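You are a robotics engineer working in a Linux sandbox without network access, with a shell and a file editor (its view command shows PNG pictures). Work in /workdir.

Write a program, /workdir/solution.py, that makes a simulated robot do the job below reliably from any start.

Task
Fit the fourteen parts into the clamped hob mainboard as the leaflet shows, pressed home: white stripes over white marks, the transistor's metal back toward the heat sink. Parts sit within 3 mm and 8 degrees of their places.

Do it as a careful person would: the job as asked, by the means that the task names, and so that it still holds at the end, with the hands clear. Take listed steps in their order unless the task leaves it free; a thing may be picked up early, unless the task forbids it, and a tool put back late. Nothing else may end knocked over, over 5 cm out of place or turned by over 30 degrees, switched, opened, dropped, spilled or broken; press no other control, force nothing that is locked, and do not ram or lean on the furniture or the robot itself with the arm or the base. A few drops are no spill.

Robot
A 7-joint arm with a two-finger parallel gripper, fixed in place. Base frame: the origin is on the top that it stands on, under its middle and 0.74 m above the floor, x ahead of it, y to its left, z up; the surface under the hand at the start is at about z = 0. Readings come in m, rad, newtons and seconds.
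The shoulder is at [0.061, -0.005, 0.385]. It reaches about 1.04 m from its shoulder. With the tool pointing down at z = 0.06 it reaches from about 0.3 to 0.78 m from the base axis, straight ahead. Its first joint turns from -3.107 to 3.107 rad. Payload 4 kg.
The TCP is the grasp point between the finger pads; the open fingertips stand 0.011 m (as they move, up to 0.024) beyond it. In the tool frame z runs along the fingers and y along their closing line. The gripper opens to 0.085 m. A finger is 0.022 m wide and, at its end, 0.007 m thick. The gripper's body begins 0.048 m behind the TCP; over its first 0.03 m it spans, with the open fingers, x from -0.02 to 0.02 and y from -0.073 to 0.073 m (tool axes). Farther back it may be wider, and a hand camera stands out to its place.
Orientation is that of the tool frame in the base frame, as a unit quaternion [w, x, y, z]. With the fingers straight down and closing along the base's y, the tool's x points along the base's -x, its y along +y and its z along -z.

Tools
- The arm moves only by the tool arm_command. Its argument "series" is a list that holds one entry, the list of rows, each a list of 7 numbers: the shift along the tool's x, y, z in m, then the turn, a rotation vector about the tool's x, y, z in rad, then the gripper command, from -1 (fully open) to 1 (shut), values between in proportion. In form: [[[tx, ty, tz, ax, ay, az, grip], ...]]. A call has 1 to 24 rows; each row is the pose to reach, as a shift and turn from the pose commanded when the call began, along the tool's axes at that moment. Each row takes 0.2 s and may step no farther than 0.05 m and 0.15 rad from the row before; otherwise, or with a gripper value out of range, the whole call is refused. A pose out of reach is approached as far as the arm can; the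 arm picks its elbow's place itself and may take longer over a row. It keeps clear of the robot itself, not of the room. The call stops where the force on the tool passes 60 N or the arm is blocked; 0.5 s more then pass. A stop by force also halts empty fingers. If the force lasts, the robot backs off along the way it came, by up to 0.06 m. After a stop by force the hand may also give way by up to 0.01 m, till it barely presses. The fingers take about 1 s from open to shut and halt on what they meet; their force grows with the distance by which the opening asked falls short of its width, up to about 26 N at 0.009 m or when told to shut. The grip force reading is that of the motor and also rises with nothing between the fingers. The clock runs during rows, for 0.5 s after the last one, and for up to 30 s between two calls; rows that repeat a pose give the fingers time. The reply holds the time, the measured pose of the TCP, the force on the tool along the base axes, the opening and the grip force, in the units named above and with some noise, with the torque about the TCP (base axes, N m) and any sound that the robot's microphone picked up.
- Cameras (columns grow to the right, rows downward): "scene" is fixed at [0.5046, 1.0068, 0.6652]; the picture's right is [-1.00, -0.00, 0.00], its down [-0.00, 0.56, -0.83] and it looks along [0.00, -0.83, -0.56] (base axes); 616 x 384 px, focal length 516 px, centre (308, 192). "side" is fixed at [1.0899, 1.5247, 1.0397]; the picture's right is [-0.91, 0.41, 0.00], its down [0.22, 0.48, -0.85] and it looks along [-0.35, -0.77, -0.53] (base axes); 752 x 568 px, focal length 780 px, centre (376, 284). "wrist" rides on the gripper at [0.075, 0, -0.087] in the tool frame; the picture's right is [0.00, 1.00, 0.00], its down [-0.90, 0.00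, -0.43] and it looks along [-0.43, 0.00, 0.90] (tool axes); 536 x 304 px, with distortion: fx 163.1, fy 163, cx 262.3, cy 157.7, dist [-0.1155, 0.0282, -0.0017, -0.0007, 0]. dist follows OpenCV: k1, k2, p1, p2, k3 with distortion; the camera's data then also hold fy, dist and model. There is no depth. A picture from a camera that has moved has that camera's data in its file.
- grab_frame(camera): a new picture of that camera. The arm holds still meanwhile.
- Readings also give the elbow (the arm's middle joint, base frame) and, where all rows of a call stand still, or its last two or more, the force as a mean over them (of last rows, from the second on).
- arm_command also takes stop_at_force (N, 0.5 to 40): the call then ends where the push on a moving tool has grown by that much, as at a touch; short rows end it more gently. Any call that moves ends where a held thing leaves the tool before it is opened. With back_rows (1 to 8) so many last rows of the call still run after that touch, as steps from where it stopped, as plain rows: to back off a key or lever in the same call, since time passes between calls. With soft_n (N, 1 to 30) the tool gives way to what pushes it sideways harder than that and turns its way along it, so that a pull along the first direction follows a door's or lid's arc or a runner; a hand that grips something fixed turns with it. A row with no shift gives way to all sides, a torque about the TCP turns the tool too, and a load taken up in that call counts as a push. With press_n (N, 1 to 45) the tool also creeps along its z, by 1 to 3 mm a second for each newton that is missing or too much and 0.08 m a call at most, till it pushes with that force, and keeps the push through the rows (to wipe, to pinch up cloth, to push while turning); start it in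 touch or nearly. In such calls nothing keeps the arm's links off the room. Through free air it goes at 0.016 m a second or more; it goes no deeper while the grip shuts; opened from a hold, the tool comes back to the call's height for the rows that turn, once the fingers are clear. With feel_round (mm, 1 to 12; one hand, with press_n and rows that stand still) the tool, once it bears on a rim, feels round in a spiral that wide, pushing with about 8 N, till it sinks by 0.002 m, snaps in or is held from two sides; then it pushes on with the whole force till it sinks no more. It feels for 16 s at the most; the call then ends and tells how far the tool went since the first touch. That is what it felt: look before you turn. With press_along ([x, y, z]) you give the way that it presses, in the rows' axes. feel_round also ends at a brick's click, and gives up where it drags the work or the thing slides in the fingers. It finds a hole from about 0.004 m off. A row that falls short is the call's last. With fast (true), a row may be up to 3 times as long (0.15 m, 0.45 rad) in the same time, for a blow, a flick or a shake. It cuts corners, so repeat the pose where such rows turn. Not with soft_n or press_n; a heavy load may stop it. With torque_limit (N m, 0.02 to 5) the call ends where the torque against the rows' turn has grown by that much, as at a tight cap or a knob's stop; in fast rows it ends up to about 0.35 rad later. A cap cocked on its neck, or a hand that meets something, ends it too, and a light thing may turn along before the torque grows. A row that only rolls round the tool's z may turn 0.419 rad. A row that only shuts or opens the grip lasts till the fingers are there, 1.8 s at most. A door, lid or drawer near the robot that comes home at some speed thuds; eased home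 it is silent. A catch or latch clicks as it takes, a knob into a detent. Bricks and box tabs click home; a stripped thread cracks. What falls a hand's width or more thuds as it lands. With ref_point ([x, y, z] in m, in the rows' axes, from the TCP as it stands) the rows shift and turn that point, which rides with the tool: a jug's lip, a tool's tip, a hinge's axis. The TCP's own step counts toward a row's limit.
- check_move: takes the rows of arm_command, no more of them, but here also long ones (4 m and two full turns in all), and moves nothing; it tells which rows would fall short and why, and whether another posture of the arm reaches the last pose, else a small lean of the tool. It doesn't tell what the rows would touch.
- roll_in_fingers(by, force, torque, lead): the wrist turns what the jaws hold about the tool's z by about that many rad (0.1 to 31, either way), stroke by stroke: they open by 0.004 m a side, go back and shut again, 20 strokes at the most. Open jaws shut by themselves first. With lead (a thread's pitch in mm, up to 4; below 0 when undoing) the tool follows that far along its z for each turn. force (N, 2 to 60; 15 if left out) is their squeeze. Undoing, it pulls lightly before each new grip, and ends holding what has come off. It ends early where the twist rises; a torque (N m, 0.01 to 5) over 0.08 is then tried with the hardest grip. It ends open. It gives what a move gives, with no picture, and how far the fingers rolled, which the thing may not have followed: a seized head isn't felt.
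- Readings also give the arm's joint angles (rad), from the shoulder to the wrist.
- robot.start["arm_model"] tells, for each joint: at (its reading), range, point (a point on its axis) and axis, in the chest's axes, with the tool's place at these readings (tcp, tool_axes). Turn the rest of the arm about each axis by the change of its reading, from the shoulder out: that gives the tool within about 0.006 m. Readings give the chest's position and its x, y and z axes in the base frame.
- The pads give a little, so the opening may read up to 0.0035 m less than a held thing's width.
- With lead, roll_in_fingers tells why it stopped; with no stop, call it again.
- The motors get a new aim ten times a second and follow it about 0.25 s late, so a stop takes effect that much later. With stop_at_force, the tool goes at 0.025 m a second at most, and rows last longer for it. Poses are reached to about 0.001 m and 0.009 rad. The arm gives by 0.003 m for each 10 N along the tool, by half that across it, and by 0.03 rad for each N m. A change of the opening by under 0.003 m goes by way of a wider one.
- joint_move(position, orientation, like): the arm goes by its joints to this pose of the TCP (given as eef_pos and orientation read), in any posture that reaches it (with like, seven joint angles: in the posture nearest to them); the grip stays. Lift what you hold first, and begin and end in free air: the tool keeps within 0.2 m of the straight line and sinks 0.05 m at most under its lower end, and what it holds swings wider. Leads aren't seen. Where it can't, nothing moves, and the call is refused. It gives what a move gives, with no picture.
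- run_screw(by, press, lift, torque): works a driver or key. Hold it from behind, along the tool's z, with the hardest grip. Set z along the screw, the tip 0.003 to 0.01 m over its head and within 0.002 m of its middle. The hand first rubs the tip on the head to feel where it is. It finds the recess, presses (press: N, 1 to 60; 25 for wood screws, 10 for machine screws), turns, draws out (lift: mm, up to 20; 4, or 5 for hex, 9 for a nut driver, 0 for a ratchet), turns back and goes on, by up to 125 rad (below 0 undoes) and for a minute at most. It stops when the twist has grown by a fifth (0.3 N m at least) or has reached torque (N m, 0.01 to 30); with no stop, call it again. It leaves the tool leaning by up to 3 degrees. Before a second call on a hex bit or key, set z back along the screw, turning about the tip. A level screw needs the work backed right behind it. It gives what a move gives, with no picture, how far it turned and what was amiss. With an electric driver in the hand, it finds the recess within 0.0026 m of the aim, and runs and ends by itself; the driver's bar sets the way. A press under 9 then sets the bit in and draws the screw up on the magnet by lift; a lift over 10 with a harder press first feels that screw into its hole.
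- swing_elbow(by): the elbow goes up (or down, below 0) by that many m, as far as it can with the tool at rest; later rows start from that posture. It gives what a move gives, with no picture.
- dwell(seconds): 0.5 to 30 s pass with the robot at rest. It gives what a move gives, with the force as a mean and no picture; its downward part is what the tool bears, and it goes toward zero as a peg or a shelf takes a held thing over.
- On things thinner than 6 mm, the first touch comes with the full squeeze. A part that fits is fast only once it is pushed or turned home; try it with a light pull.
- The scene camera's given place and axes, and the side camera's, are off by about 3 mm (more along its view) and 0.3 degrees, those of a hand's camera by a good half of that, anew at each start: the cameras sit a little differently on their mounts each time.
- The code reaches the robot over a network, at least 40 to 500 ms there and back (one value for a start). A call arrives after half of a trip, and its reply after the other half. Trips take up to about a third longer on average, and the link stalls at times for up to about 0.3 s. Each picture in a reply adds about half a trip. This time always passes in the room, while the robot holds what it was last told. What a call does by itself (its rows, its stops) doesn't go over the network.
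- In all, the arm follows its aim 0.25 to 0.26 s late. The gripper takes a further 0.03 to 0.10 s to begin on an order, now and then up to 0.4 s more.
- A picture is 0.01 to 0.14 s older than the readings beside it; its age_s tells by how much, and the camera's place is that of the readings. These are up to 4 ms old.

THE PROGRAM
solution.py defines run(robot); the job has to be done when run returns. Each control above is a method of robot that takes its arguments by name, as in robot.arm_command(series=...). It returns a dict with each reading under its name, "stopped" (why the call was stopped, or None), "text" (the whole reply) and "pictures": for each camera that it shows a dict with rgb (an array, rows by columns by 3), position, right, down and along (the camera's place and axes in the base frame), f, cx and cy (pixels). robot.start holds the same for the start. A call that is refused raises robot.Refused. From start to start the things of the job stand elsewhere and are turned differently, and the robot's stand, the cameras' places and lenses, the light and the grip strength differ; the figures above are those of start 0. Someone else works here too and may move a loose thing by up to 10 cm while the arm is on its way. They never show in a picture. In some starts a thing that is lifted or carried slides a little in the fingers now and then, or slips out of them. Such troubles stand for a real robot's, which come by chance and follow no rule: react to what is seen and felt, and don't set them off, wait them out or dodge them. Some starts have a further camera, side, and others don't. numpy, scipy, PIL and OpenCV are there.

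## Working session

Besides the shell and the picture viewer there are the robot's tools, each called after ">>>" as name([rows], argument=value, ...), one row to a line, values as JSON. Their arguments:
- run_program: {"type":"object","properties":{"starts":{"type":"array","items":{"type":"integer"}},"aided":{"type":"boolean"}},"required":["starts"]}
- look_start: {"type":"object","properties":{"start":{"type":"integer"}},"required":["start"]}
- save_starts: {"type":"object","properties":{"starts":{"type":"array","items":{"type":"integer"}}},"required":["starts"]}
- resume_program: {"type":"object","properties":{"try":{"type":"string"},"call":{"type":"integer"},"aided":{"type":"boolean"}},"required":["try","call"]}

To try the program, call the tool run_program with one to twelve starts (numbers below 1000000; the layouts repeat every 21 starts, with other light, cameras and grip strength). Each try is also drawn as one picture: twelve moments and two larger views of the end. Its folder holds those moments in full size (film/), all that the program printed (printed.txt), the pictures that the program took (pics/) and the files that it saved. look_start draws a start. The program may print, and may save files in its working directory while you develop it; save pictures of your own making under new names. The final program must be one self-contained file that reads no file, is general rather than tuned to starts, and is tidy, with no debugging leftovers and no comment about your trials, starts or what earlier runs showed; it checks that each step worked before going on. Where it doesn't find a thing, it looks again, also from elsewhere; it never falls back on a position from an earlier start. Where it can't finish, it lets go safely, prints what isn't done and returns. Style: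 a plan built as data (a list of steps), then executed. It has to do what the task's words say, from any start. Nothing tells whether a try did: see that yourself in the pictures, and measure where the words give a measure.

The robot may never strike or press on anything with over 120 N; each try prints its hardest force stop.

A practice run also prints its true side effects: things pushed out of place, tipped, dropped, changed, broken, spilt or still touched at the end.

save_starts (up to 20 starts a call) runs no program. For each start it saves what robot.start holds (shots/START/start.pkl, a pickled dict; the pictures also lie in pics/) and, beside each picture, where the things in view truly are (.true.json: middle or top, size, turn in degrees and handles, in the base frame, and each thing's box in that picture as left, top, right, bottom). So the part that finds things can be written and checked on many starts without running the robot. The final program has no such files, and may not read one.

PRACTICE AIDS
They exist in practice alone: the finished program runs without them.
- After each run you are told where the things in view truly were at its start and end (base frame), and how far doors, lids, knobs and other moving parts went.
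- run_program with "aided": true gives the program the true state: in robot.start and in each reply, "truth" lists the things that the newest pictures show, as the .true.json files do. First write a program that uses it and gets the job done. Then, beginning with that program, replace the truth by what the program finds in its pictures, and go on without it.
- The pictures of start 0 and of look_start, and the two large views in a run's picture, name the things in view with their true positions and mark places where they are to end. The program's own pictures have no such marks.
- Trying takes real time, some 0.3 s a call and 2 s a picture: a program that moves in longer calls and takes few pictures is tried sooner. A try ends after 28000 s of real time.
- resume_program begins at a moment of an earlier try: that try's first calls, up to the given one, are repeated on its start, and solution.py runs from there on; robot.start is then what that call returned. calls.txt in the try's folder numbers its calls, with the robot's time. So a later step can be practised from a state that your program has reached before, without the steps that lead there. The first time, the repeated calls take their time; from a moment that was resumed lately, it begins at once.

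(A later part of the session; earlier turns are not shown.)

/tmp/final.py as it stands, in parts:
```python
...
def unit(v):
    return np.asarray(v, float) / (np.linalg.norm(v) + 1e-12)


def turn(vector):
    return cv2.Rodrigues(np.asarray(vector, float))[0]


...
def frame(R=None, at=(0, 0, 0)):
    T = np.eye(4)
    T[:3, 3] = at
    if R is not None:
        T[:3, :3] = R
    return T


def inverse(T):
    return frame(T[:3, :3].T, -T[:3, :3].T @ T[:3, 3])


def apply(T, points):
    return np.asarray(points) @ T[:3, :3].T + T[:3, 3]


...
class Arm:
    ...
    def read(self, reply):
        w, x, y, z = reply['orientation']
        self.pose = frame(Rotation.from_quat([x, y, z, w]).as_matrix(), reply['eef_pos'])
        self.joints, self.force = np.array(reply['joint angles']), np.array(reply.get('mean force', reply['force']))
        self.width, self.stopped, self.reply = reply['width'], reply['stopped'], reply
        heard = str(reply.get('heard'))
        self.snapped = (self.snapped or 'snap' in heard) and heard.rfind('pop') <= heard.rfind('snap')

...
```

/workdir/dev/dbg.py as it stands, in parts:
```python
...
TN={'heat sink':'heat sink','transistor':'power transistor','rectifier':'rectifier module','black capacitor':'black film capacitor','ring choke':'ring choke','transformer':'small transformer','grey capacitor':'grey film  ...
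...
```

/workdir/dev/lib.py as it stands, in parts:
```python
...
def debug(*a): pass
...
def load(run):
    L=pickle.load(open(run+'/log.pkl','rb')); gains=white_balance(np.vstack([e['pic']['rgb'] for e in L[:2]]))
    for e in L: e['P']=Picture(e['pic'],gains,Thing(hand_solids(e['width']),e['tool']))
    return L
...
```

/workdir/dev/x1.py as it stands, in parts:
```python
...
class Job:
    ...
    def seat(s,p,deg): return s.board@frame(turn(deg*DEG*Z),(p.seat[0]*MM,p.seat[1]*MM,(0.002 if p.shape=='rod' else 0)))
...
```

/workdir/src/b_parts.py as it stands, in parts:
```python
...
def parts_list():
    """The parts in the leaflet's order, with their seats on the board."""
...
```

```bash
cd /workdir && cat > /tmp/fu.py <<'E'
import sys
exec(open('/workdir/dev/lib.py').read())
name=sys.argv[2] if len(sys.argv)>2 else 'ceramic fuse'
for run in sorted(glob.glob('/workdir/runs/%s*'%sys.argv[1])):
    L,N=pickle.load(open(run+'/log.pkl','rb'))
    B=N[-1]['board']
    names=set(t['name'] for n,k,r in L for t in r.get('truth',[]))
    bt=[t for n,k,r in L for t in r.get('truth',[]) if 'board' in t['name']]
    c=np.mean([t['centre'] for t in bt],0); 
    seq=[(i+1,apply(inverse(B),t['centre'])*1000) for i,(n,k,r) in enumerate(L) for t in r.get('truth',[]) if t['name']==name]
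    last=np.array([p for i,p in seq if abs(p[0]+82)<8 and abs(p[1]+42)<8 and p[2]<9])
    pre=[(i,p.round(1).tolist()) for i,p in seq if abs(p[0]+82)<8 and abs(p[1]+42)<8 and p[2]>=9]
    print(run[-7:],'board',(apply(inverse(B),c)*1000).round(1),'fuse',last.mean(0).round(1),len(last),pre[-12:][::2])
E
python3 /tmp/fu.py 023
```

```text
numpy/_core/fromnumeric.py:3860: RuntimeWarning: Mean of empty slice.
  return _methods._mean(a, axis=axis, dtype=dtype,
numpy/_core/_methods.py:144: RuntimeWarning: invalid value encountered in scalar divide
  ret = ret.dtype.type(ret / rcount)
Traceback (most recent call last):
  File "/tmp/fu.py", line 13, in <module>
    print(run[-7:],'board',(apply(inverse(B),c)*1000).round(1),'fuse',last.mean(0).round(1),len(last),pre[-12:][::2])
                            ~~~~~^^^^^^^^^^^^^^
  File "/workdir/src/a_geom.py", line 48, in apply
    return np.asarray(points) @ T[:3, :3].T + T[:3, 3]
           ~~~~~~~~~~~~~~~~~~~^~~~~~~~~~~~~
ValueError: matmul: Input operand 0 does not have enough dimensions (has 0, gufunc core with signature (n?,k),(k,m?)->(n?,m?) requires 1)
```

```bash
cd /workdir && python3 - <<'E'
import pickle
L,N=pickle.load(open('runs/023_start72/log.pkl','rb'))
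print(set(t['name'] for n,k,r in L for t in r.get('truth',[])))
for n,k,r in L[720:730]:
    for t in r.get('truth',[]):
        if 'fuse' in t['name'] or 'jig' in t['name'] or 'clamp' in t['name']: print(t)
E
python3 - <<'E'
import json,glob
f=sorted(glob.glob('/workdir/shots/9/pics/*scene*.true.json'))[0]
d=json.load(open(f))
print(type(d))
for t in (d if isinstance(d,list) else d.get('things',d)): print(t)
E
```

```text
{'ceramic fuse', 'purple can capacitor', 'grey film capacitor', 'control card', 'sun gear shaft', 'yellow film capacitor', 'ring choke', 'pink parts block', 'small transformer', 'planet carrier', 'white relay', 'buzzer', 'leaflet', 'black film capacitor', 'power transistor', 'blue can capacitor', 'planet gear', 'rectifier module', 'ring gear', 'heat sink'}
{'name': 'ceramic fuse', 'centre': [0.499, 0.23, 0.027], 'size': [0.032, 0.006, 0.006], 'yaw': -135.0, 'tilt': 0, 'foot_top_z': [0.024, 0.03]}
{'name': 'ceramic fuse', 'centre': [0.499, 0.23, 0.027], 'size': [0.032, 0.006, 0.006], 'yaw': -135.0, 'tilt': 0, 'foot_top_z': [0.024, 0.03]}
{'name': 'ceramic fuse', 'centre': [0.499, 0.23, 0.027], 'size': [0.032, 0.006, 0.006], 'yaw': -135.0, 'tilt': 0, 'foot_top_z': [0.024, 0.03]}
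{'name': 'ceramic fuse', 'centre': [0.499, 0.23, 0.027], 'size': [0.032, 0.006, 0.006], 'yaw': -135.0, 'tilt': 0, 'foot_top_z': [0.024, 0.03]}
{'name': 'ceramic fuse', 'centre': [0.499, 0.23, 0.027], 'size': [0.032, 0.006, 0.006], 'yaw': -135.0, 'tilt': 0, 'foot_top_z': [0.024, 0.03]}
{'name': 'ceramic fuse', 'centre': [0.499, 0.23, 0.027], 'size': [0.032, 0.006, 0.006], 'yaw': -135.0, 'tilt': 0, 'foot_top_z': [0.024, 0.03]}
{'name': 'ceramic fuse', 'centre': [0.499, 0.23, 0.027], 'size': [0.032, 0.006, 0.006], 'yaw': -135.0, 'tilt': 0, 'foot_top_z': [0.024, 0.03]}
{'name': 'ceramic fuse', 'centre': [0.499, 0.23, 0.027], 'size': [0.032, 0.006, 0.006], 'yaw': -135.0, 'tilt': 0, 'foot_top_z': [0.024, 0.03]}
{'name': 'ceramic fuse', 'centre': [0.499, 0.23, 0.027], 'size': [0.032, 0.006, 0.006], 'yaw': -135.0, 'tilt': 0, 'foot_top_z': [0.024, 0.03]}
{'name': 'ceramic fuse', 'centre': [0.499, 0.23, 0.027], 'size': [0.032, 0.006, 0.006], 'yaw': -135.0, 'tilt': 0, 'foot_top_z': [0.024, 0.03]}
<class 'dict'>
{'name': 'heat sink', 'centre': [0.813, 0.149, 0.019], 'size': [0.08, 0.028, 0.038], 'yaw': 121.0, 'tilt': 0, 'foot_top_z': [0.0, 0.038], 'box': [169, 266, 217, 293]}
{'name': 'power transistor', 'centre': [0.653, 0.372, 0.022], 'size': [0.016, 0.005, 0.027], 'yaw': -132.0, 'tilt': 0, 'foot_top_z': [0.008, 0.035], 'box': [336, 290, 341, 302]}
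{'name': 'rectifier module', 'centre': [0.275, -0.025, 0.021], 'size': [0.03, 0.005, 0.026], 'yaw': -136.0, 'tilt': 0, 'foot_top_z': [0.008, 0.034], 'box': [314, 69, 316, 84]}
{'name': 'ring choke', 'centre': [0.509, 0.059, 0.017], 'size': [0.033, 0.016, 0.042], 'yaw': -135.0, 'tilt': 38, 'foot_top_z': [-0.005, 0.038], 'box': [266, 147, 281, 165]}
{'name': 'black film capacitor', 'centre': [0.408, -0.041, 0.009], 'size': [0.036, 0.017, 0.034], 'yaw': 106.0, 'tilt': 90, 'foot_top_z': [0.0, 0.017], 'box': [264, 99, 282, 116]}
{'name': 'control card', 'centre': [0.295, -0.075, 0.025], 'size': [0.04, 0.006, 0.034], 'yaw': -136.0, 'tilt': 0, 'foot_top_z': [0.008, 0.042], 'box': [293, 62, 296, 79]}
{'name': 'grey film capacitor', 'centre': [0.641, 0.177, 0.01], 'size': [0.032, 0.019, 0.036], 'yaw': 135.0, 'tilt': 90, 'foot_top_z': [0.0, 0.019], 'box': [260, 222, 277, 240]}
{'name': 'small transformer', 'centre': [0.739, 0.393, 0.014], 'size': [0.021, 0.019, 0.027], 'yaw': -153.0, 'tilt': 0, 'foot_top_z': [0.0, 0.027], 'box': [309, 332, 322, 348]}
{'name': 'ceramic fuse', 'centre': [0.562, 0.105, 0.003], 'size': [0.032, 0.006, 0.006], 'yaw': -120.0, 'tilt': 0, 'foot_top_z': [0.0, 0.006], 'box': [268, 180, 274, 194]}
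{'name': 'yellow film capacitor', 'centre': [0.685, 0.206, 0.007], 'size': [0.027, 0.013, 0.028], 'yaw': 23.0, 'tilt': 90, 'foot_top_z': [0.0, 0.013], 'box': [254, 246, 271, 263]}
{'name': 'white relay', 'centre': [0.327, -0.116, 0.008], 'size': [0.019, 0.016, 0.022], 'yaw': -38.0, 'tilt': 90, 'foot_top_z': [0.0, 0.016], 'box': [270, 70, 278, 80]}
{'name': 'blue can capacitor', 'centre': [0.393, -0.086, 0.007], 'size': [0.015, 0.015, 0.031], 'yaw': -68.0, 'tilt': 90, 'foot_top_z': [0.0, 0.015], 'box': [258, 90, 268, 102]}
{'name': 'purple can capacitor', 'centre': [0.484, 0.37, 0.006], 'size': [0.012, 0.012, 0.027], 'yaw': 105.0, 'tilt': 90, 'foot_top_z': [0.0, 0.012], 'box': [385, 232, 395, 245]}
{'name': 'buzzer', 'centre': [0.368, 0.04, 0.01], 'size': [0.016, 0.016, 0.02], 'yaw': -157.0, 'tilt': 0, 'foot_top_z': [0.0, 0.02], 'box': [305, 111, 313, 120]}
{'name': 'pink parts block', 'centre': [0.611, 0.326, 0.007], 'size': [0.19, 0.146, 0.014], 'yaw': -132.0, 'tilt': 0, 'foot_top_z': [0.0, 0.014], 'box': [292, 220, 379, 321]}
```

```bash
cd /workdir && cat > /tmp/fu.py <<'E'
import sys
exec(open('/workdir/dev/lib.py').read())
PARTS=parts_list()
def boardfit(end):
    A=[];B=[]
    for p in PARTS:
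        if p.name in('fuse',) or TN[p.name] not in end: continue
        A.append(p.seat[:2]+(p.centre[:2] if p.name=='control card' else 0)); B.append(end[TN[p.name]]['centre'][:2])
    A=np.array(A);B=np.array(B)
    for _ in range(2):
        a=A-A.mean(0); b=B-B.mean(0); th=np.arctan2((a[:,0]*b[:,1]-a[:,1]*b[:,0]).sum(),(a*b).sum()); R=turn(th*Z)
        T=frame(R,(*(B.mean(0)-R[:2,:2]@A.mean(0)),0.02)); res=np.linalg.norm(A@R[:2,:2].T+T[:2,3]-B,axis=1)
        k=res<max(0.004,np.median(res)*1.5); A=A[k];B=B[k]
    return T,res
if __name__=='__main__':
  name=sys.argv[2] if len(sys.argv)>2 else 'ceramic fuse'
  for run in sorted(glob.glob('/workdir/runs/%s*'%sys.argv[1])):
    try: L,N=pickle.load(open(run+'/log.pkl','rb'))
    except Exception: continue
    end={t['name']:t for n,k,r in L for t in r.get('truth',[])}
    B,res=boardfit(end)
    seq=[(i+1,apply(inverse(B),t['centre'])*1000) for i,(n,k,r) in enumerate(L) for t in r.get('truth',[]) if t['name']==name]
    near=[(i,(p-(-82,-42,0)).round(1).tolist()) for i,p in seq if abs(p[0]+82)<8 and abs(p[1]+42)<8]
    out=[];last=None
    for i,p in near:
        if p!=last: out.append((i,p)); last=p
    mine=apply(inverse(B),apply(N[-1]['board'],(-.082,-.042,0)))*1000-(-82,-42,0)
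    print(run[-11:],'res',(res.max()*1000).round(1),'myseat',mine.round(1),out[-4:])
E
python3 /tmp/fu.py 02[123]
```

```text
/021_start1 res 0.9 myseat [0.3 0.9 0. ] []
021_start10 res 0.8 myseat [0.2 0.7 0. ] []
021_start11 res 0.3 myseat [-0.5 -0.2  0. ] []
021_start13 res 0.8 myseat [-0.3 -0.5  0. ] [(848, [0.6, -0.0, 17.0]), (849, [-0.8, -0.0, 12.0]), (856, [-0.8, -0.0, 11.0]), (857, [-0.8, -0.0, 7.0])]
021_start15 res 0.3 myseat [0.1 0.5 0. ] [(796, [1.0, -0.1, 13.0]), (797, [1.0, -0.1, 12.0]), (803, [1.0, -0.1, 11.0]), (804, [1.0, -0.1, 7.0])]
021_start16 res 0.6 myseat [-0.5 -0.2  0. ] [(1104, [0.4, 0.6, 13.0]), (1105, [-0.3, -0.1, 12.0]), (1112, [-0.3, -0.1, 11.0]), (1113, [-0.3, -0.1, 7.0])]
021_start17 res 41.0 myseat [2.2 3.3 0. ] [(1377, [1.4, 2.7, 16.0]), (1378, [1.4, 3.7, 12.0]), (1384, [1.4, 3.7, 10.0]), (1385, [1.4, 3.7, 7.0])]
/021_start3 res 0.9 myseat [ 0.  -0.6  0. ] []
/021_start4 res 0.3 myseat [0.4 0.  0. ] [(1253, [1.0, -0.1, 16.0]), (1254, [1.0, -0.1, 12.0]), (1262, [0.0, -0.1, 10.0]), (1263, [0.0, -0.1, 7.0])]
/021_start5 res 0.9 myseat [ 0.5 -1.1  0. ] [(1001, [-0.1, -1.6, 15.0]), (1002, [-0.1, -0.2, 12.0]), (1008, [-0.8, -0.9, 11.0]), (1009, [-0.8, -0.9, 7.0])]
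/021_start7 res 48.6 myseat [-8.  -3.5  0. ] [(1494, [-7.0, -4.6, 27.0])]
/021_start9 res 0.9 myseat [-0.  -0.7  0. ] [(736, [2.9, -7.6, 3.0]), (737, [4.4, -7.6, 3.0]), (754, [2.9, -7.6, 3.0]), (755, [-0.6, -6.9, 3.0])]
022_start43 res 0.8 myseat [ 0.9 -0.5  0. ] [(517, [0.1, -1.2, 13.0]), (518, [0.1, -0.2, 12.0]), (524, [-0.9, -0.2, 11.0]), (525, [-0.9, -0.2, 7.0])]
022_start44 res 0.3 myseat [-0.5  0.9  0. ] [(513, [-1.0, 0.9, 14.0]), (514, [-1.0, -0.1, 12.0]), (520, [-1.0, -0.1, 10.0]), (521, [0.0, -0.1, 7.0])]
022_start45 res 0.7 myseat [ 0.3 -0.   0. ] [(479, [-1.1, -0.2, 13.0]), (480, [-1.1, -0.2, 12.0]), (486, [-1.1, -0.2, 11.0]), (487, [-1.1, -0.2, 7.0])]
022_start47 res 0.4 myseat [-0.3 -1.   0. ] [(828, [-0.8, 0.7, 13.0]), (829, [-0.8, -0.7, 12.0]), (835, [-1.5, -0.0, 10.0]), (836, [-1.5, -0.0, 7.0])]
022_start48 res 0.3 myseat [-0.7 -0.   0. ] [(472, [0.0, -0.1, 13.0]), (473, [0.0, -0.1, 12.0]), (479, [0.0, -0.1, 11.0]), (480, [-1.0, -0.1, 7.0])]
022_start50 res 0.9 myseat [-1.2  0.2  0. ] [(451, [-1.9, 0.4, 13.0]), (452, [-1.9, 0.4, 12.0]), (458, [-1.9, 0.4, 11.0]), (459, [-2.6, -0.3, 7.0])]
022_start53 res 0.9 myseat [-0.5  0.6  0. ] [(514, [-0.9, 0.9, 13.0]), (515, [-0.9, -0.1, 12.0]), (521, [-0.9, -0.1, 10.0]), (522, [-1.9, -0.1, 7.0])]
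022_start54 res 0.8 myseat [ 0.2 -0.8  0. ] [(616, [0.9, -1.2, 14.0]), (617, [0.9, -0.2, 12.0]), (624, [0.9, -0.2, 11.0]), (625, [-0.1, -0.2, 7.0])]
022_start55 res 1.1 myseat [ 0.  -0.9  0. ] [(437, [0.0, -0.8, 13.0]), (438, [-0.7, -0.1, 12.0]), (443, [-0.7, -0.1, 11.0]), (444, [-0.7, -0.1, 7.0])]
022_start56 res 0.9 myseat [ 0.  -0.4  0. ] [(505, [-1.1, -1.1, 14.0]), (506, [-1.1, -0.1, 12.0]), (512, [-1.1, -0.1, 10.0]), (513, [-1.1, -0.1, 7.0])]
022_start60 res 0.9 myseat [-0.4  0.3  0. ] [(548, [-1.1, -0.0, 14.0]), (549, [-1.1, -0.0, 12.0]), (556, [-1.1, -0.0, 11.0]), (557, [-2.1, -0.0, 7.0])]
022_start61 res 0.9 myseat [-0.8 -0.2  0. ] [(527, [0.1, -0.1, 14.0]), (528, [0.1, -0.1, 12.0]), (533, [-0.9, -0.1, 11.0]), (534, [-0.9, -0.1, 7.0])]
023_start63 res 0.8 myseat [ 0.2 -0.2  0. ] [(755, [0.8, 0.4, 14.0]), (756, [1.5, -0.3, 12.0]), (762, [1.5, -0.3, 11.0]), (763, [0.1, -0.3, 7.0])]
023_start66 res 1.0 myseat [0.4 0.4 0. ] [(651, [0.1, -0.1, 13.0]), (652, [0.1, -0.1, 12.0]), (659, [0.8, 0.6, 11.0]), (660, [0.1, -0.1, 7.0])]
023_start67 res 1.0 myseat [-0.3  0.7  0. ] [(530, [0.1, -0.1, 14.0]), (531, [0.1, -0.1, 12.0]), (537, [0.1, -0.1, 10.0]), (538, [0.1, -0.1, 7.0])]
023_start68 res 0.7 myseat [0.4 0.4 0. ] [(540, [1.0, 0.2, 12.0]), (541, [0.3, -0.6, 12.0]), (548, [0.3, -0.6, 10.0]), (549, [0.3, -0.6, 7.0])]
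023_start72 res 0.9 myseat [-1.2 -0.2  0. ] [(706, [-3.1, -0.0, 12.0]), (711, [-3.1, -0.0, 10.0]), (712, [-4.5, -0.0, 7.0]), (713, [-3.1, -0.0, 7.0])]
023_start73 res 0.8 myseat [-0.6 -0.3  0. ] [(821, [-0.4, 0.5, 13.0]), (823, [-1.1, -0.2, 12.0]), (829, [-1.1, -0.2, 11.0]), (830, [-1.1, -0.2, 7.0])]
023_start74 res 1.0 myseat [-0.4  0.9  0. ] [(627, [-2.0, 0.9, 14.0]), (628, [-2.0, -0.1, 12.0]), (634, [-2.0, -0.1, 11.0]), (635, [-3.0, -0.1, 7.0])]
023_start78 res 0.3 myseat [ 0.5 -0.7  0. ] [(494, [0.0, -1.1, 13.0]), (495, [0.0, -0.1, 12.0]), (502, [0.0, -0.1, 11.0]), (503, [0.0, -0.1, 7.0])]
023_start79 res 0.6 myseat [0.4 0.3 0. ] [(787, [-0.3, -0.2, 17.0]), (788, [-0.3, -0.2, 12.0]), (796, [-0.3, -0.2, 11.0]), (797, [-0.3, -0.2, 7.0])]
023_start80 res 0.3 myseat [ 0.1 -0.5  0. ] [(581, [1.0, 0.9, 14.0]), (582, [1.0, -0.1, 12.0]), (588, [1.0, -0.1, 10.0]), (589, [1.0, -0.1, 7.0])]
023_start83 res 0.8 myseat [-0.6  0.2  0. ] [(499, [-1.0, -0.5, 14.0]), (500, [-1.0, -0.5, 12.0]), (505, [-1.0, -0.5, 10.0]), (506, [-1.7, 0.2, 7.0])]
```

```bash
cd /workdir && cat > /tmp/dr.py <<'E'
import sys,re
exec(open('/workdir/dev/lib.py').read())
for run in sorted(glob.glob('/workdir/runs/02[23]*')):
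    L,N=pickle.load(open(run+'/log.pkl','rb'))
    lines=open(run+'/debug.txt').read().split('\n')
    for i,l in enumerate(lines):
        if 'on clips' in l:
            c0=int(l.split()[0][1:])
            t=[m for m in lines[i:] if 'top touch' in m][0]; c=int(t.split()[0][1:])
            p=[np.array(L[k-1][2]['eef_pos']) for k in (c0-3,c0-2,c0-1,c0,c0+1,c-1,c,c+1)]
            r=unit((p[0]-(0.061,0,0))*(1,1,0)); M=np.c_[r,np.cross(Z,r),Z]
            seat=apply(N[-1]['board'],(-.082,-.042,0))
            print(run[-7:],'r %.2f'%np.linalg.norm(p[0][:2]),'u',(N[-1]['board'][:3,0]@M)[:2].round(1),[((q-seat)@M*1000)[:2].round(1).tolist() for q in p],'drift',((p[-1]-p[-2])@M*1000).round(1))
E
python3 /tmp/dr.py | sed 's/, /,/g'; cat src/h_plan.py
```

```text
start43 r 0.46 u [-0.7 -0.7] [[-0.5,-1.4],[-1.1,-1.2],[-0.5,0.2],[-0.4,0.1],[-0.4,-0.0],[-0.6,0.2],[0.6,0.2],[1.6,0.5]] drift [ 0.9  0.3 -4.1]
start44 r 0.32 u [-0.5 -0.9] [[-4.1,-7.6],[-4.2,-7.3],[-5.1,-9.1],[-6.0,-6.7],[-4.8,-7.7],[3.2,-0.8],[2.5,-0.8],[2.6,-1.2]] drift [ 0.1 -0.4 -3.8]
start45 r 0.59 u [-0.9 -0.5] [[-0.4,-0.5],[-0.5,-0.6],[0.1,0.5],[0.9,0.6],[0.8,0.6],[0.1,-0.0],[0.1,-0.0],[1.2,0.7]] drift [ 1.2  0.7 -4.1]
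start47 r 0.45 u [-0.9 -0.4] [[-0.6,0.0],[-1.6,0.7],[0.2,-0.3],[-0.2,-1.3],[-0.2,-1.3],[0.5,-0.0],[-1.4,-0.4],[-0.5,0.1]] drift [ 1.   0.5 -3.7]
start48 r 0.43 u [-0.7 -0.8] [[-0.4,-0.1],[1.1,-0.2],[-0.4,-0.4],[0.2,-0.2],[0.2,-0.2],[0.4,0.0],[0.1,0.2],[0.7,0.6]] drift [ 0.5  0.3 -3.8]
start50 r 0.52 u [-0.9 -0.4] [[-0.2,0.1],[-0.6,-1.0],[-0.2,0.1],[0.1,0.3],[0.1,0.5],[1.6,-0.3],[1.2,-0.6],[2.2,-0.3]] drift [ 1.1  0.4 -3.9]
start53 r 0.50 u [-0.9 -0.5] [[-0.2,-0.0],[-0.0,-0.0],[-0.9,-0.7],[0.3,-0.2],[-0.7,0.5],[-0.1,-0.1],[0.5,-0.1],[1.2,-0.1]] drift [ 0.7  0.  -3.8]
start54 r 0.46 u [-0.7 -0.7] [[1.0,0.6],[0.6,0.8],[0.1,0.2],[-0.0,0.0],[0.1,-0.1],[0.0,1.0],[0.6,0.6],[1.2,0.6]] drift [ 0.6 -0.  -3.8]
start55 r 0.50 u [-0.8 -0.6] [[-0.5,0.3],[0.4,-0.1],[0.4,0.1],[0.3,0.5],[-0.2,-0.5],[0.5,1.0],[0.5,1.0],[1.1,1.1]] drift [ 0.6  0.2 -3.5]
start56 r 0.36 u [-0.6 -0.8] [[0.2,-1.7],[0.1,-1.0],[0.2,0.3],[-0.3,-0.2],[-0.5,-0.1],[0.1,-0.1],[0.7,0.2],[0.8,0.4]] drift [ 0.1  0.2 -4.4]
start60 r 0.43 u [-0.8 -0.6] [[-0.7,0.9],[0.1,0.5],[1.2,0.2],[1.1,1.2],[1.1,1.2],[0.0,0.3],[0.4,-0.2],[1.3,-0.0]] drift [ 0.9  0.2 -4.1]
start61 r 0.52 u [-0.9 -0.4] [[0.2,1.0],[0.7,-0.6],[-0.5,0.1],[-0.4,0.2],[-0.4,0.2],[-0.6,-1.4],[-0.2,-1.4],[1.1,-1.3]] drift [ 1.2  0.2 -3.8]
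start63 r 0.59 u [-0.9 -0.5] [[-1.0,-0.5],[-1.0,-0.7],[-0.9,-1.2],[-1.7,-1.6],[-1.7,-1.7],[1.0,0.0],[1.6,-1.0],[2.6,-0.7]] drift [ 0.9  0.3 -4. ]
start66 r 0.59 u [-0.9 -0.5] [[-1.2,-0.9],[-0.8,0.2],[-0.7,-0.0],[-1.1,0.3],[-1.2,0.3],[0.1,1.5],[-0.6,1.5],[0.6,2.1]] drift [ 1.2  0.6 -4. ]
start67 r 0.40 u [-0.7 -0.7] [[5.3,3.8],[4.8,5.0],[5.5,4.2],[4.5,4.7],[4.5,4.8],[-1.1,0.6],[-0.0,0.3],[0.7,0.5]] drift [ 0.7  0.3 -3.8]
start68 r 0.45 u [-0.9 -0.4] [[0.1,-0.3],[0.7,-0.1],[-0.0,0.8],[0.0,0.3],[0.0,0.3],[-0.2,-0.1],[0.9,-0.7],[1.1,-0.6]] drift [ 0.3  0.1 -4. ]
start72 r 0.55 u [-1.  -0.3] [[0.3,0.3],[-0.6,-0.9],[-0.5,-0.7],[0.1,0.3],[0.1,0.3],[-0.6,0.5],[-0.4,0.6],[1.0,0.2]] drift [ 1.5 -0.4 -4.1]
start73 r 0.59 u [-0.9 -0.5] [[-0.6,-0.7],[-0.6,0.8],[-0.7,-0.7],[-0.4,-1.0],[-0.2,-0.9],[-0.4,-0.4],[0.1,-0.5],[1.7,0.4]] drift [ 1.6  0.9 -4.2]
start74 r 0.50 u [-0.9 -0.5] [[-0.6,-0.1],[-0.6,-0.0],[-0.5,-0.3],[0.5,0.8],[0.5,0.8],[-0.1,0.4],[0.2,0.4],[1.0,0.4]] drift [ 0.8 -0.  -4.1]
start78 r 0.36 u [-0.5 -0.9] [[-0.0,-0.6],[-0.2,-0.7],[-0.5,-0.7],[-0.7,-0.6],[-0.8,-0.6],[0.2,-0.2],[0.3,0.4],[0.9,0.5]] drift [ 0.6  0.  -3.9]
start79 r 0.48 u [-1.  -0.2] [[-0.1,-0.9],[-0.8,0.3],[-0.9,0.1],[-1.1,0.3],[-1.1,0.3],[-0.6,0.8],[-0.9,1.7],[-0.3,1.5]] drift [ 0.6 -0.2 -4. ]
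start80 r 0.33 u [-0.3 -0.9] [[0.4,0.2],[-0.6,0.1],[0.8,-0.6],[0.8,-1.0],[0.7,-1.0],[-0.0,0.7],[0.3,0.7],[0.7,1.0]] drift [ 0.4  0.3 -3.8]
start83 r 0.52 u [-0.9 -0.4] [[1.3,0.9],[1.8,0.9],[1.3,0.1],[1.3,1.5],[1.3,1.5],[-0.9,0.3],[-0.6,0.4],[0.2,0.9]] drift [ 0.8  0.5 -3.6]


# ---------------------------------------------------------------- planning a part's next move

PLAY = 4 * MM
TIGHT_PLAY = 2 * MM
GRAZE = 0.9 * MM * Z  # the fingers may come this much nearer to what is under them
OVER_CLIPS = 10.2 * MM
SHIFTING_TILTS = (0, 15, -15, 30, -30, 42, -42, -50, -58)
GREATEST_LEAN = 59 * DEG
STAGING_TIERS = (  # the hand's sideways rolls, the fingers' play, their clearance and the least spread of their contact
    ((0,), PLAY, 1.5 * MM, 1.5 * MM), ((0,), TIGHT_PLAY, 0.7 * MM, 0.8 * MM),
    ((8, -8, 15, -15, 22, -22), 2 * PLAY, 1.5 * MM, 1.2 * MM), ((0,), MM, -0.7 * MM, 0.6 * MM))
BARE_TABLE = Obstacles([])
FOAM_EDGE = Obstacles([(frame(at=0.1 * Y), (0.1, 0.1, FOAM_TOP))])


@dataclass
class Move:
    """A grip, the room that the fingers get on each side before they shut, and the part's pose then and at the end."""
    score: float
    grip: Grip
    play: float
    source: np.ndarray
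    goal: np.ndarray


@dataclass
class Rest:
    """A way for a part to rest: its pose at a site, what stands round it there, and the moves that lead on, or even fit it."""
    pose: np.ndarray
    around: Obstacles
    exits: list
    fits: bool
    worth: float


class Planner:
    def __init__(self, scene, kinematics, part):
        self.scene, self.kinematics, self.part, self.obstacles = scene, kinematics, part, scene.obstacles([part])
        self.rests = {}

    def ease(self, pose, axes):
        """How well the arm reaches the part at this pose with these tool axes, and the place above it."""
        tool = pose @ frame(axes, self.part.middle - 0.015 * axes[:, 2])
        return min(self.kinematics.ease(tool), self.kinematics.ease(shifted(tool, 0.06 * Z)))

    def reaches(self, tool):
        return all(self.kinematics.postures(shifted(tool, height * Z)) for height in (0, 0.05))

    def doubt(self, axes):
        """A grip like one that has failed is tried last."""
        return 2.5 * sum(np.trace(axes.T @ other) > 2.85 for other in self.part.failed)

    def fittings(self, pose, around, reachable=True):
        """Moves from this pose straight to the seat, the best first."""
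        part, options, moves = self.part, [], []
        for axes, _ in tool_axes(part, pose, (0,) if part.shape == 'rod' else (0, 15, -15, 30, -30, 45, -50, -56, -61, -65)):
            upright = 1 if part.shape == 'rod' else -axes[2, 2]
            for seat in self.scene.seats(part) if upright > np.cos(46 * DEG) and abs(axes[2, 1]) < 0.5 or part.shape == 'rod' else ():
                if part.shape == 'rod':
                    seat = shifted(seat, Z * OVER_CLIPS) @ turned(frame(), X * np.arctan2(pose[2, 1], pose[2, 2]), part.middle)
                ease = min(self.ease(seat, axes), self.ease(pose, axes) if reachable else 1)
                if ease > 0.05:
                    options.append((3 * ease + 7 * upright - self.doubt(axes), axes, seat))
        for score, axes, seat in sorted(options, key=lambda option: -option[0]):
            if len(moves) < 6:
                grip = best_grip(part, axes, [(shifted(pose, GRAZE), around, PLAY, 1.5 * MM), (seat, self.obstacles, TIGHT_PLAY, 0.6 * MM)], 1.1 * MM)
                if grip and self.reaches(seat @ grip.hand) and (not reachable or self.reaches(pose @ grip.hand)):
                    moves.append(Move(score + grip.hold - 2 * (grip.width > 0.06), grip, PLAY, pose, seat))
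        return sorted(moves, key=lambda move: -move.score)

    def slants(self):
        """The part's directions that may point up when it is leant on a foam block's edge."""
        part = self.part
        angle = (58 if part.thin else 42) * DEG
        return [np.array([0, side * np.cos(angle), np.sin(angle)]) for side in (1, -1)
                if part.shape in ('box', 'ring') and not part.stands and part.size[2] * np.sin(angle) > FOAM_TOP + 2 * MM]

    def ways_to_rest(self, axis, on_side):
        """The part's directions that may point up when fingers closing along this axis set it down."""
        part, up = self.part, self.part.pose[2, :3]
        if part.shape == 'rod':
            return [unit(up * (0, 1, 1))]
        if part.shape == 'can':
            sides = tube_skin(1, [0], 8) if abs(axis[2]) > 0.5 else [np.cross(Z, axis), np.cross(axis, Z)]
        else:
            sides = [Y, -Y] + [X, -X] * int(part.shape == 'box' and (abs(up[0]) > 0.6 or part.size[1] > 0.01)) + self.slants()
        ends = [-Z] * int(part.shape == 'can' or not self.topples(up) and (up[2] < -0.6 or abs(up[0]) > 0.6)) + [Z] * int(part.stands and up[2] > 0.6)
        tipped = [unit(up * (1, 0, 1) + 0.6 * side * Y) for side in (1, -1) if self.topples(up)]
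        return [way for way in [*sides, *self.overturned(up), *ends * (not on_side)] if abs(way @ axis) < 0.1] + tipped

    def overturned(self, up):
        """The up direction with which a thin part that lies like this falls from its pins onto its other side."""
        return [unit(Z - 0.3 * np.sign(up[1]) * Y)] * int(self.part.thin and abs(up[1]) > 0.6)

    def overturnings(self, pose, around):
        """Moves that turn a thin part over from this pose."""
        grips = [best_grip(self.part, axes, [(shifted(pose, GRAZE), around, PLAY, 1.5 * MM)], 1.1 * MM)
                 for axes, _ in tool_axes(self.part, pose, SHIFTING_TILTS) for up in self.overturned(pose[2, :3])
                 if -axes[:, 2] @ up > np.cos(GREATEST_LEAN)]
        return sorted((Move(grip.hold, grip, PLAY, pose, None) for grip in grips if grip), key=lambda move: -move.score)

    def topples(self, up):
        """Tells whether the part, with this direction up, stands on a narrow side and falls flat once it is tipped."""
        part = self.part
        return part.shape in ('box', 'ring') and abs(up[1]) < 0.6 and up[2] < 0.25 and part.size[1] < 0.5 * np.abs(up * (1, 0, 1)) @ part.size

    def laid(self, up, propped):
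        """The part's pose with this direction up, on the bare table or propped on an edge that runs along x."""
        part, R = self.part, swing(up, Z)
        pose = resting(part, (turn(np.pi * (propped and R[1, 2] < 0) * Z) @ R)[None], np.zeros(3), 0)[0]
        points = apply(pose, part.fine[0])
        return shifted(pose, -Y * points[points[:, 2] < FOAM_TOP, 1].max()) if propped else pose

    def rest(self, up):
        """What comes of setting the part down with this direction up; a propped part settles at half a right angle."""
        part, key, propped = self.part, tuple(up.round(1)), 0.3 < up[2] < 0.9
        if key not in self.rests:
            pose, around = self.laid(up, propped), FOAM_EDGE if propped else BARE_TABLE
            falls = abs(up[1]) > 0.25 and (self.topples(up) or up[2] > 0.9)
            settled = self.laid(unit(np.sign(up)), True) if propped else pose
            slants = [slant for slant in self.slants() if (abs(up[1]) > 0.9 or falls) and slant[1] * up[1] > 0]
            if exits := [] if falls else self.fittings(settled, around, False):
                worth = 0.5 * exits[0].score - 1.8 * propped - abs(up[0]) * (part.shape == 'box')
            elif part.shape == 'can':
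                worth = -1.5 if up[2] < -0.9 or up @ part.pose[2, :3] < 0.9 else -4
            elif slants and self.rest(slants[0]).fits:
                worth = -1.5
            else:
                worth = -2.5 if self.overturnings(settled, around) else -4
            fits, exits = bool(exits), exits or self.overturnings(settled, around) * (worth == -2.5)
            self.rests[key] = Rest(pose, around, exits, fits, worth - 2 * sum(up @ other > 0.95 for other in part.rested))
        return self.rests[key]

    def edges(self):
        """Free sites along the foam blocks' edges, with y pointing into the block."""
        scene, sites = self.scene, []
        for foam, quarter, along in itertools.product(scene.foams, range(4), (0, 0.025, -0.025, 0.045, -0.045)):
            out = FOAM_SIZE[1 - quarter % 2] / 2
            site = foam.pose @ frame(turn(quarter * 90 * DEG * Z)) @ frame(at=(along, -out, -FOAM_TOP))
            room = scene.obstacles([self.part, foam]).distances(apply(site, [(0, -0.012, 0.01), (0, 0.012, 0.025)])).min()
            if room > self.part.radius + 0.012 and scene.on_table(site[:3, 3], 0.07):
                sites.append(site)
        return sites

    def spots(self):
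        """Free places on the table, the best first."""
        points = Sheet(self.scene.floor(), (0.96, 0.66), 0.03).points.reshape(-1, 3)
        room = self.obstacles.distances(points + 0.01 * Z).min(0) - self.part.radius
        reach = np.linalg.norm(points[:, :2] - self.kinematics.shoulder[:2], axis=1)
        cost = (np.linalg.norm(points - self.scene.seats(self.part)[0][:3, 3], axis=1) + 0.3 * np.linalg.norm(points - self.part.pose[:3, 3], axis=1)
                - 6 * np.minimum(room, 0.05) + 2 * np.maximum(np.abs(reach - 0.5) - 0.1, 0))
        order = np.argsort(cost)
        return points[order][(self.scene.on_table(points, 0.1) & (room > 0.015))[order]][:40]

    def setting_down(self, grip, rest):
        """The best free place for this way of resting, from which one of its exits can be taken."""
        def room(pose, grip):
            tool = pose @ grip.hand
            tool = shifted(tool, (3 + 7 * abs(tool[2, 1])) * MM * Z)
            return self.obstacles.shortfall(tool, [min(grip.width + 0.02, STROKE)], 3 * MM, 6 * MM) <= 0

        found = []
        groups = [self.edges()] if rest.around is FOAM_EDGE else [[frame(turn(yaw * DEG * Z), spot) for yaw in range(0, 360, 30)] for spot in self.spots()]
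        for number, sites in enumerate(groups):
            for pose in (site @ rest.pose for site in sites):
                ease = self.ease(pose, grip.hand[:3, :3])
                if ease > 0.15 and room(pose, grip):
                    distance, turning = gap(pose, self.part.pose)
                    onward = [move.score + 5 * after for move in rest.exits[:4]
                              if (after := self.ease(pose, move.grip.hand[:3, :3])) > 0.15 and room(pose, move.grip)]
                    if onward or not rest.exits:
                        found.append((3 * ease + max(onward, default=0) - 0.15 * turning - distance - 0.03 * number, pose))
            if found and number >= 9:
                break
        return max(found, key=lambda item: item[0])[1] if found else None

    def shifts(self, on_side, rolls):
        """Ways to take the part up and lay it down, the best first; a hand rolled sideways tips the part as it shuts."""
        part, options = self.part, []
        for (axes, tilt), roll in itertools.product(tool_axes(part, part.pose, SHIFTING_TILTS), rolls):
            source = turned(part.pose, roll * DEG * np.cross(Z, part.pose[:3, :3] @ axes[:, 1]), apply(part.pose, part.middle))
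            ease = self.ease(source, axes)
            for up in self.ways_to_rest(axes[:, 1], on_side) if ease > 0 else ():
                lean = np.arccos(np.clip(-axes[:, 2] @ up, -1, 1))
                if lean < GREATEST_LEAN:
                    rest = self.rest(up)
                    cost = (tilt * DEG) ** 2 + lean ** 2 + 0.2 * abs(roll) + 2.5 * abs(axes[2, 1]) + self.doubt(axes)
                    options.append((rest.worth + 3 * ease - cost, axes, source, rest))
        return sorted(options, key=lambda option: -option[0])

    def staging(self, on_side=False):
        """The best move that sets the part down elsewhere, so that it can be fitted from there."""
        for worth, (rolls, play, clear, least) in itertools.product((-2, -3, -np.inf), STAGING_TIERS):
            grips, counts = [], collections.Counter()
            for score, axes, source, rest in self.shifts(on_side, rolls):
                if len(grips) < 12 and counts[id(rest)] < 5 and rest.worth > worth:
                    places = [(shifted(source, GRAZE * clear / (1.5 * MM)), self.obstacles, play, clear), (rest.pose, rest.around, PLAY, MM)]
                    grip = best_grip(self.part, axes, places, least)
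                    if grip and self.reaches(source @ grip.hand):
                        grips.append((score + 0.7 * grip.hold - 2 * (grip.width > 0.06), grip, source, rest))
                        counts[id(rest)] += 1
            for score, grip, source, rest in sorted(grips, key=lambda item: -item[0]):
                goal = self.setting_down(grip, rest)
                if goal is not None:
                    return Move(score, grip, play, source, goal)
        return None

    def pushing(self):
        """A tool pose beside the part, and a shift by which the shut fingertips push it from there toward more room."""
        part, obstacles, options = self.part, self.obstacles, []
        middle, skin, tips = apply(part.pose, part.middle), apply(part.pose, part.skin), finger_points(0)
        low, high, tips = skin[:, 2].min(), skin[:, 2].max(), tips[tips[:, 2] > fingertip(0) - 0.02]
        ring = np.vstack([tube_skin(part.radius + room, [low + 5 * MM]) for room in (0, 0.006, 0.012)]) + middle * (1, 1, 0)
        for way, reach in itertools.product(tube_skin(1, [0], 16) @ self.scene.board.pose[:3, :3].T, (0.012, 0.025, 0.04, 0.06)):
            path = np.linspace(0 * way, reach * way, 7)
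            squeeze = [-obstacles.distances(skin + shift + MM * Z).min() for shift in path]
            gain = (obstacles.distances(ring + path[-1]).min(0) > 0).mean() - reach - 60 * max(max(squeeze) - max(squeeze[0], 0), 0)
            for quarter, lean, aside in lattice(range(4), (0, 16, -16, 32, -32), (0, 6, -6)):
                axes = np.stack([way, np.cross(way, Z), -Z], 1)
                R = turn(quarter * 90 * DEG * Z) @ axes @ turn(lean * DEG * Y)
                behind = ((skin - middle) @ way).min() - (tips @ R.T @ way).max() - 3 * MM
                at = middle + axes @ (behind, aside * MM - fingertip(0) * R[:, 2] @ axes[:, 1], 0)
                cost = 0.005 * abs(lean) + 0.01 * abs(aside) + self.doubt(part.pose[:3, :3].T @ R)
                options.append((gain - cost, frame(R, (*at[:2], -(tips @ R[2]).min())), path))
        for _, tool, path in sorted(options, key=lambda option: -option[0]):
            for start in (shifted(tool, height * Z) for height in np.arange(low + 1.5 * MM, high - 2.5 * MM, 3 * MM)):
                if all(obstacles.shortfall(shifted(start, shift), [0], 0.7 * MM, 4 * MM) <= 0 for shift in path[[0, 6, 3, 1, 5]]):
                    if self.reaches(start) and self.reaches(shifted(start, path[-1])):
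                        return start, path[-1] + 5 * MM * unit(path[-1])
                    break
        return None

    def pressing(self, seat, start):
        """The tool's pose with the shut fingertips on top of the part at this seat, and the point that bears on it."""
        part, options = self.part, []
        for yaw, lean in lattice((90, -90, 0, 180), (0, 8, -8, 16, -16, 26, -26)):
            axes = turn(yaw * DEG * Z) @ DOWNWARD @ turn(lean * DEG * Y)
            tip = np.array([-np.sign(axes[2, 0].round(3)) * PAD / 2 * (part.shape in ('box', 'can')), 0, fingertip(0)])
            tool = seat @ frame(axes, part.size[2] * Z - axes @ tip)
            lack = self.obstacles.shortfall(tool, [0], 1.2 * MM, 5 * MM)
            ease = min(self.kinematics.ease(tool), self.kinematics.ease(shifted(tool, 0.04 * Z)), 0.2)
            cost = 0.004 * abs(lean) + 0.05 * (yaw in (0, 180)) + 300 * max(lack, 0) + 0.005 * gap(tool, start)[1]
            options.append((ease - cost, tool, tip))
        return max(options, key=lambda option: option[0])[1:]
```

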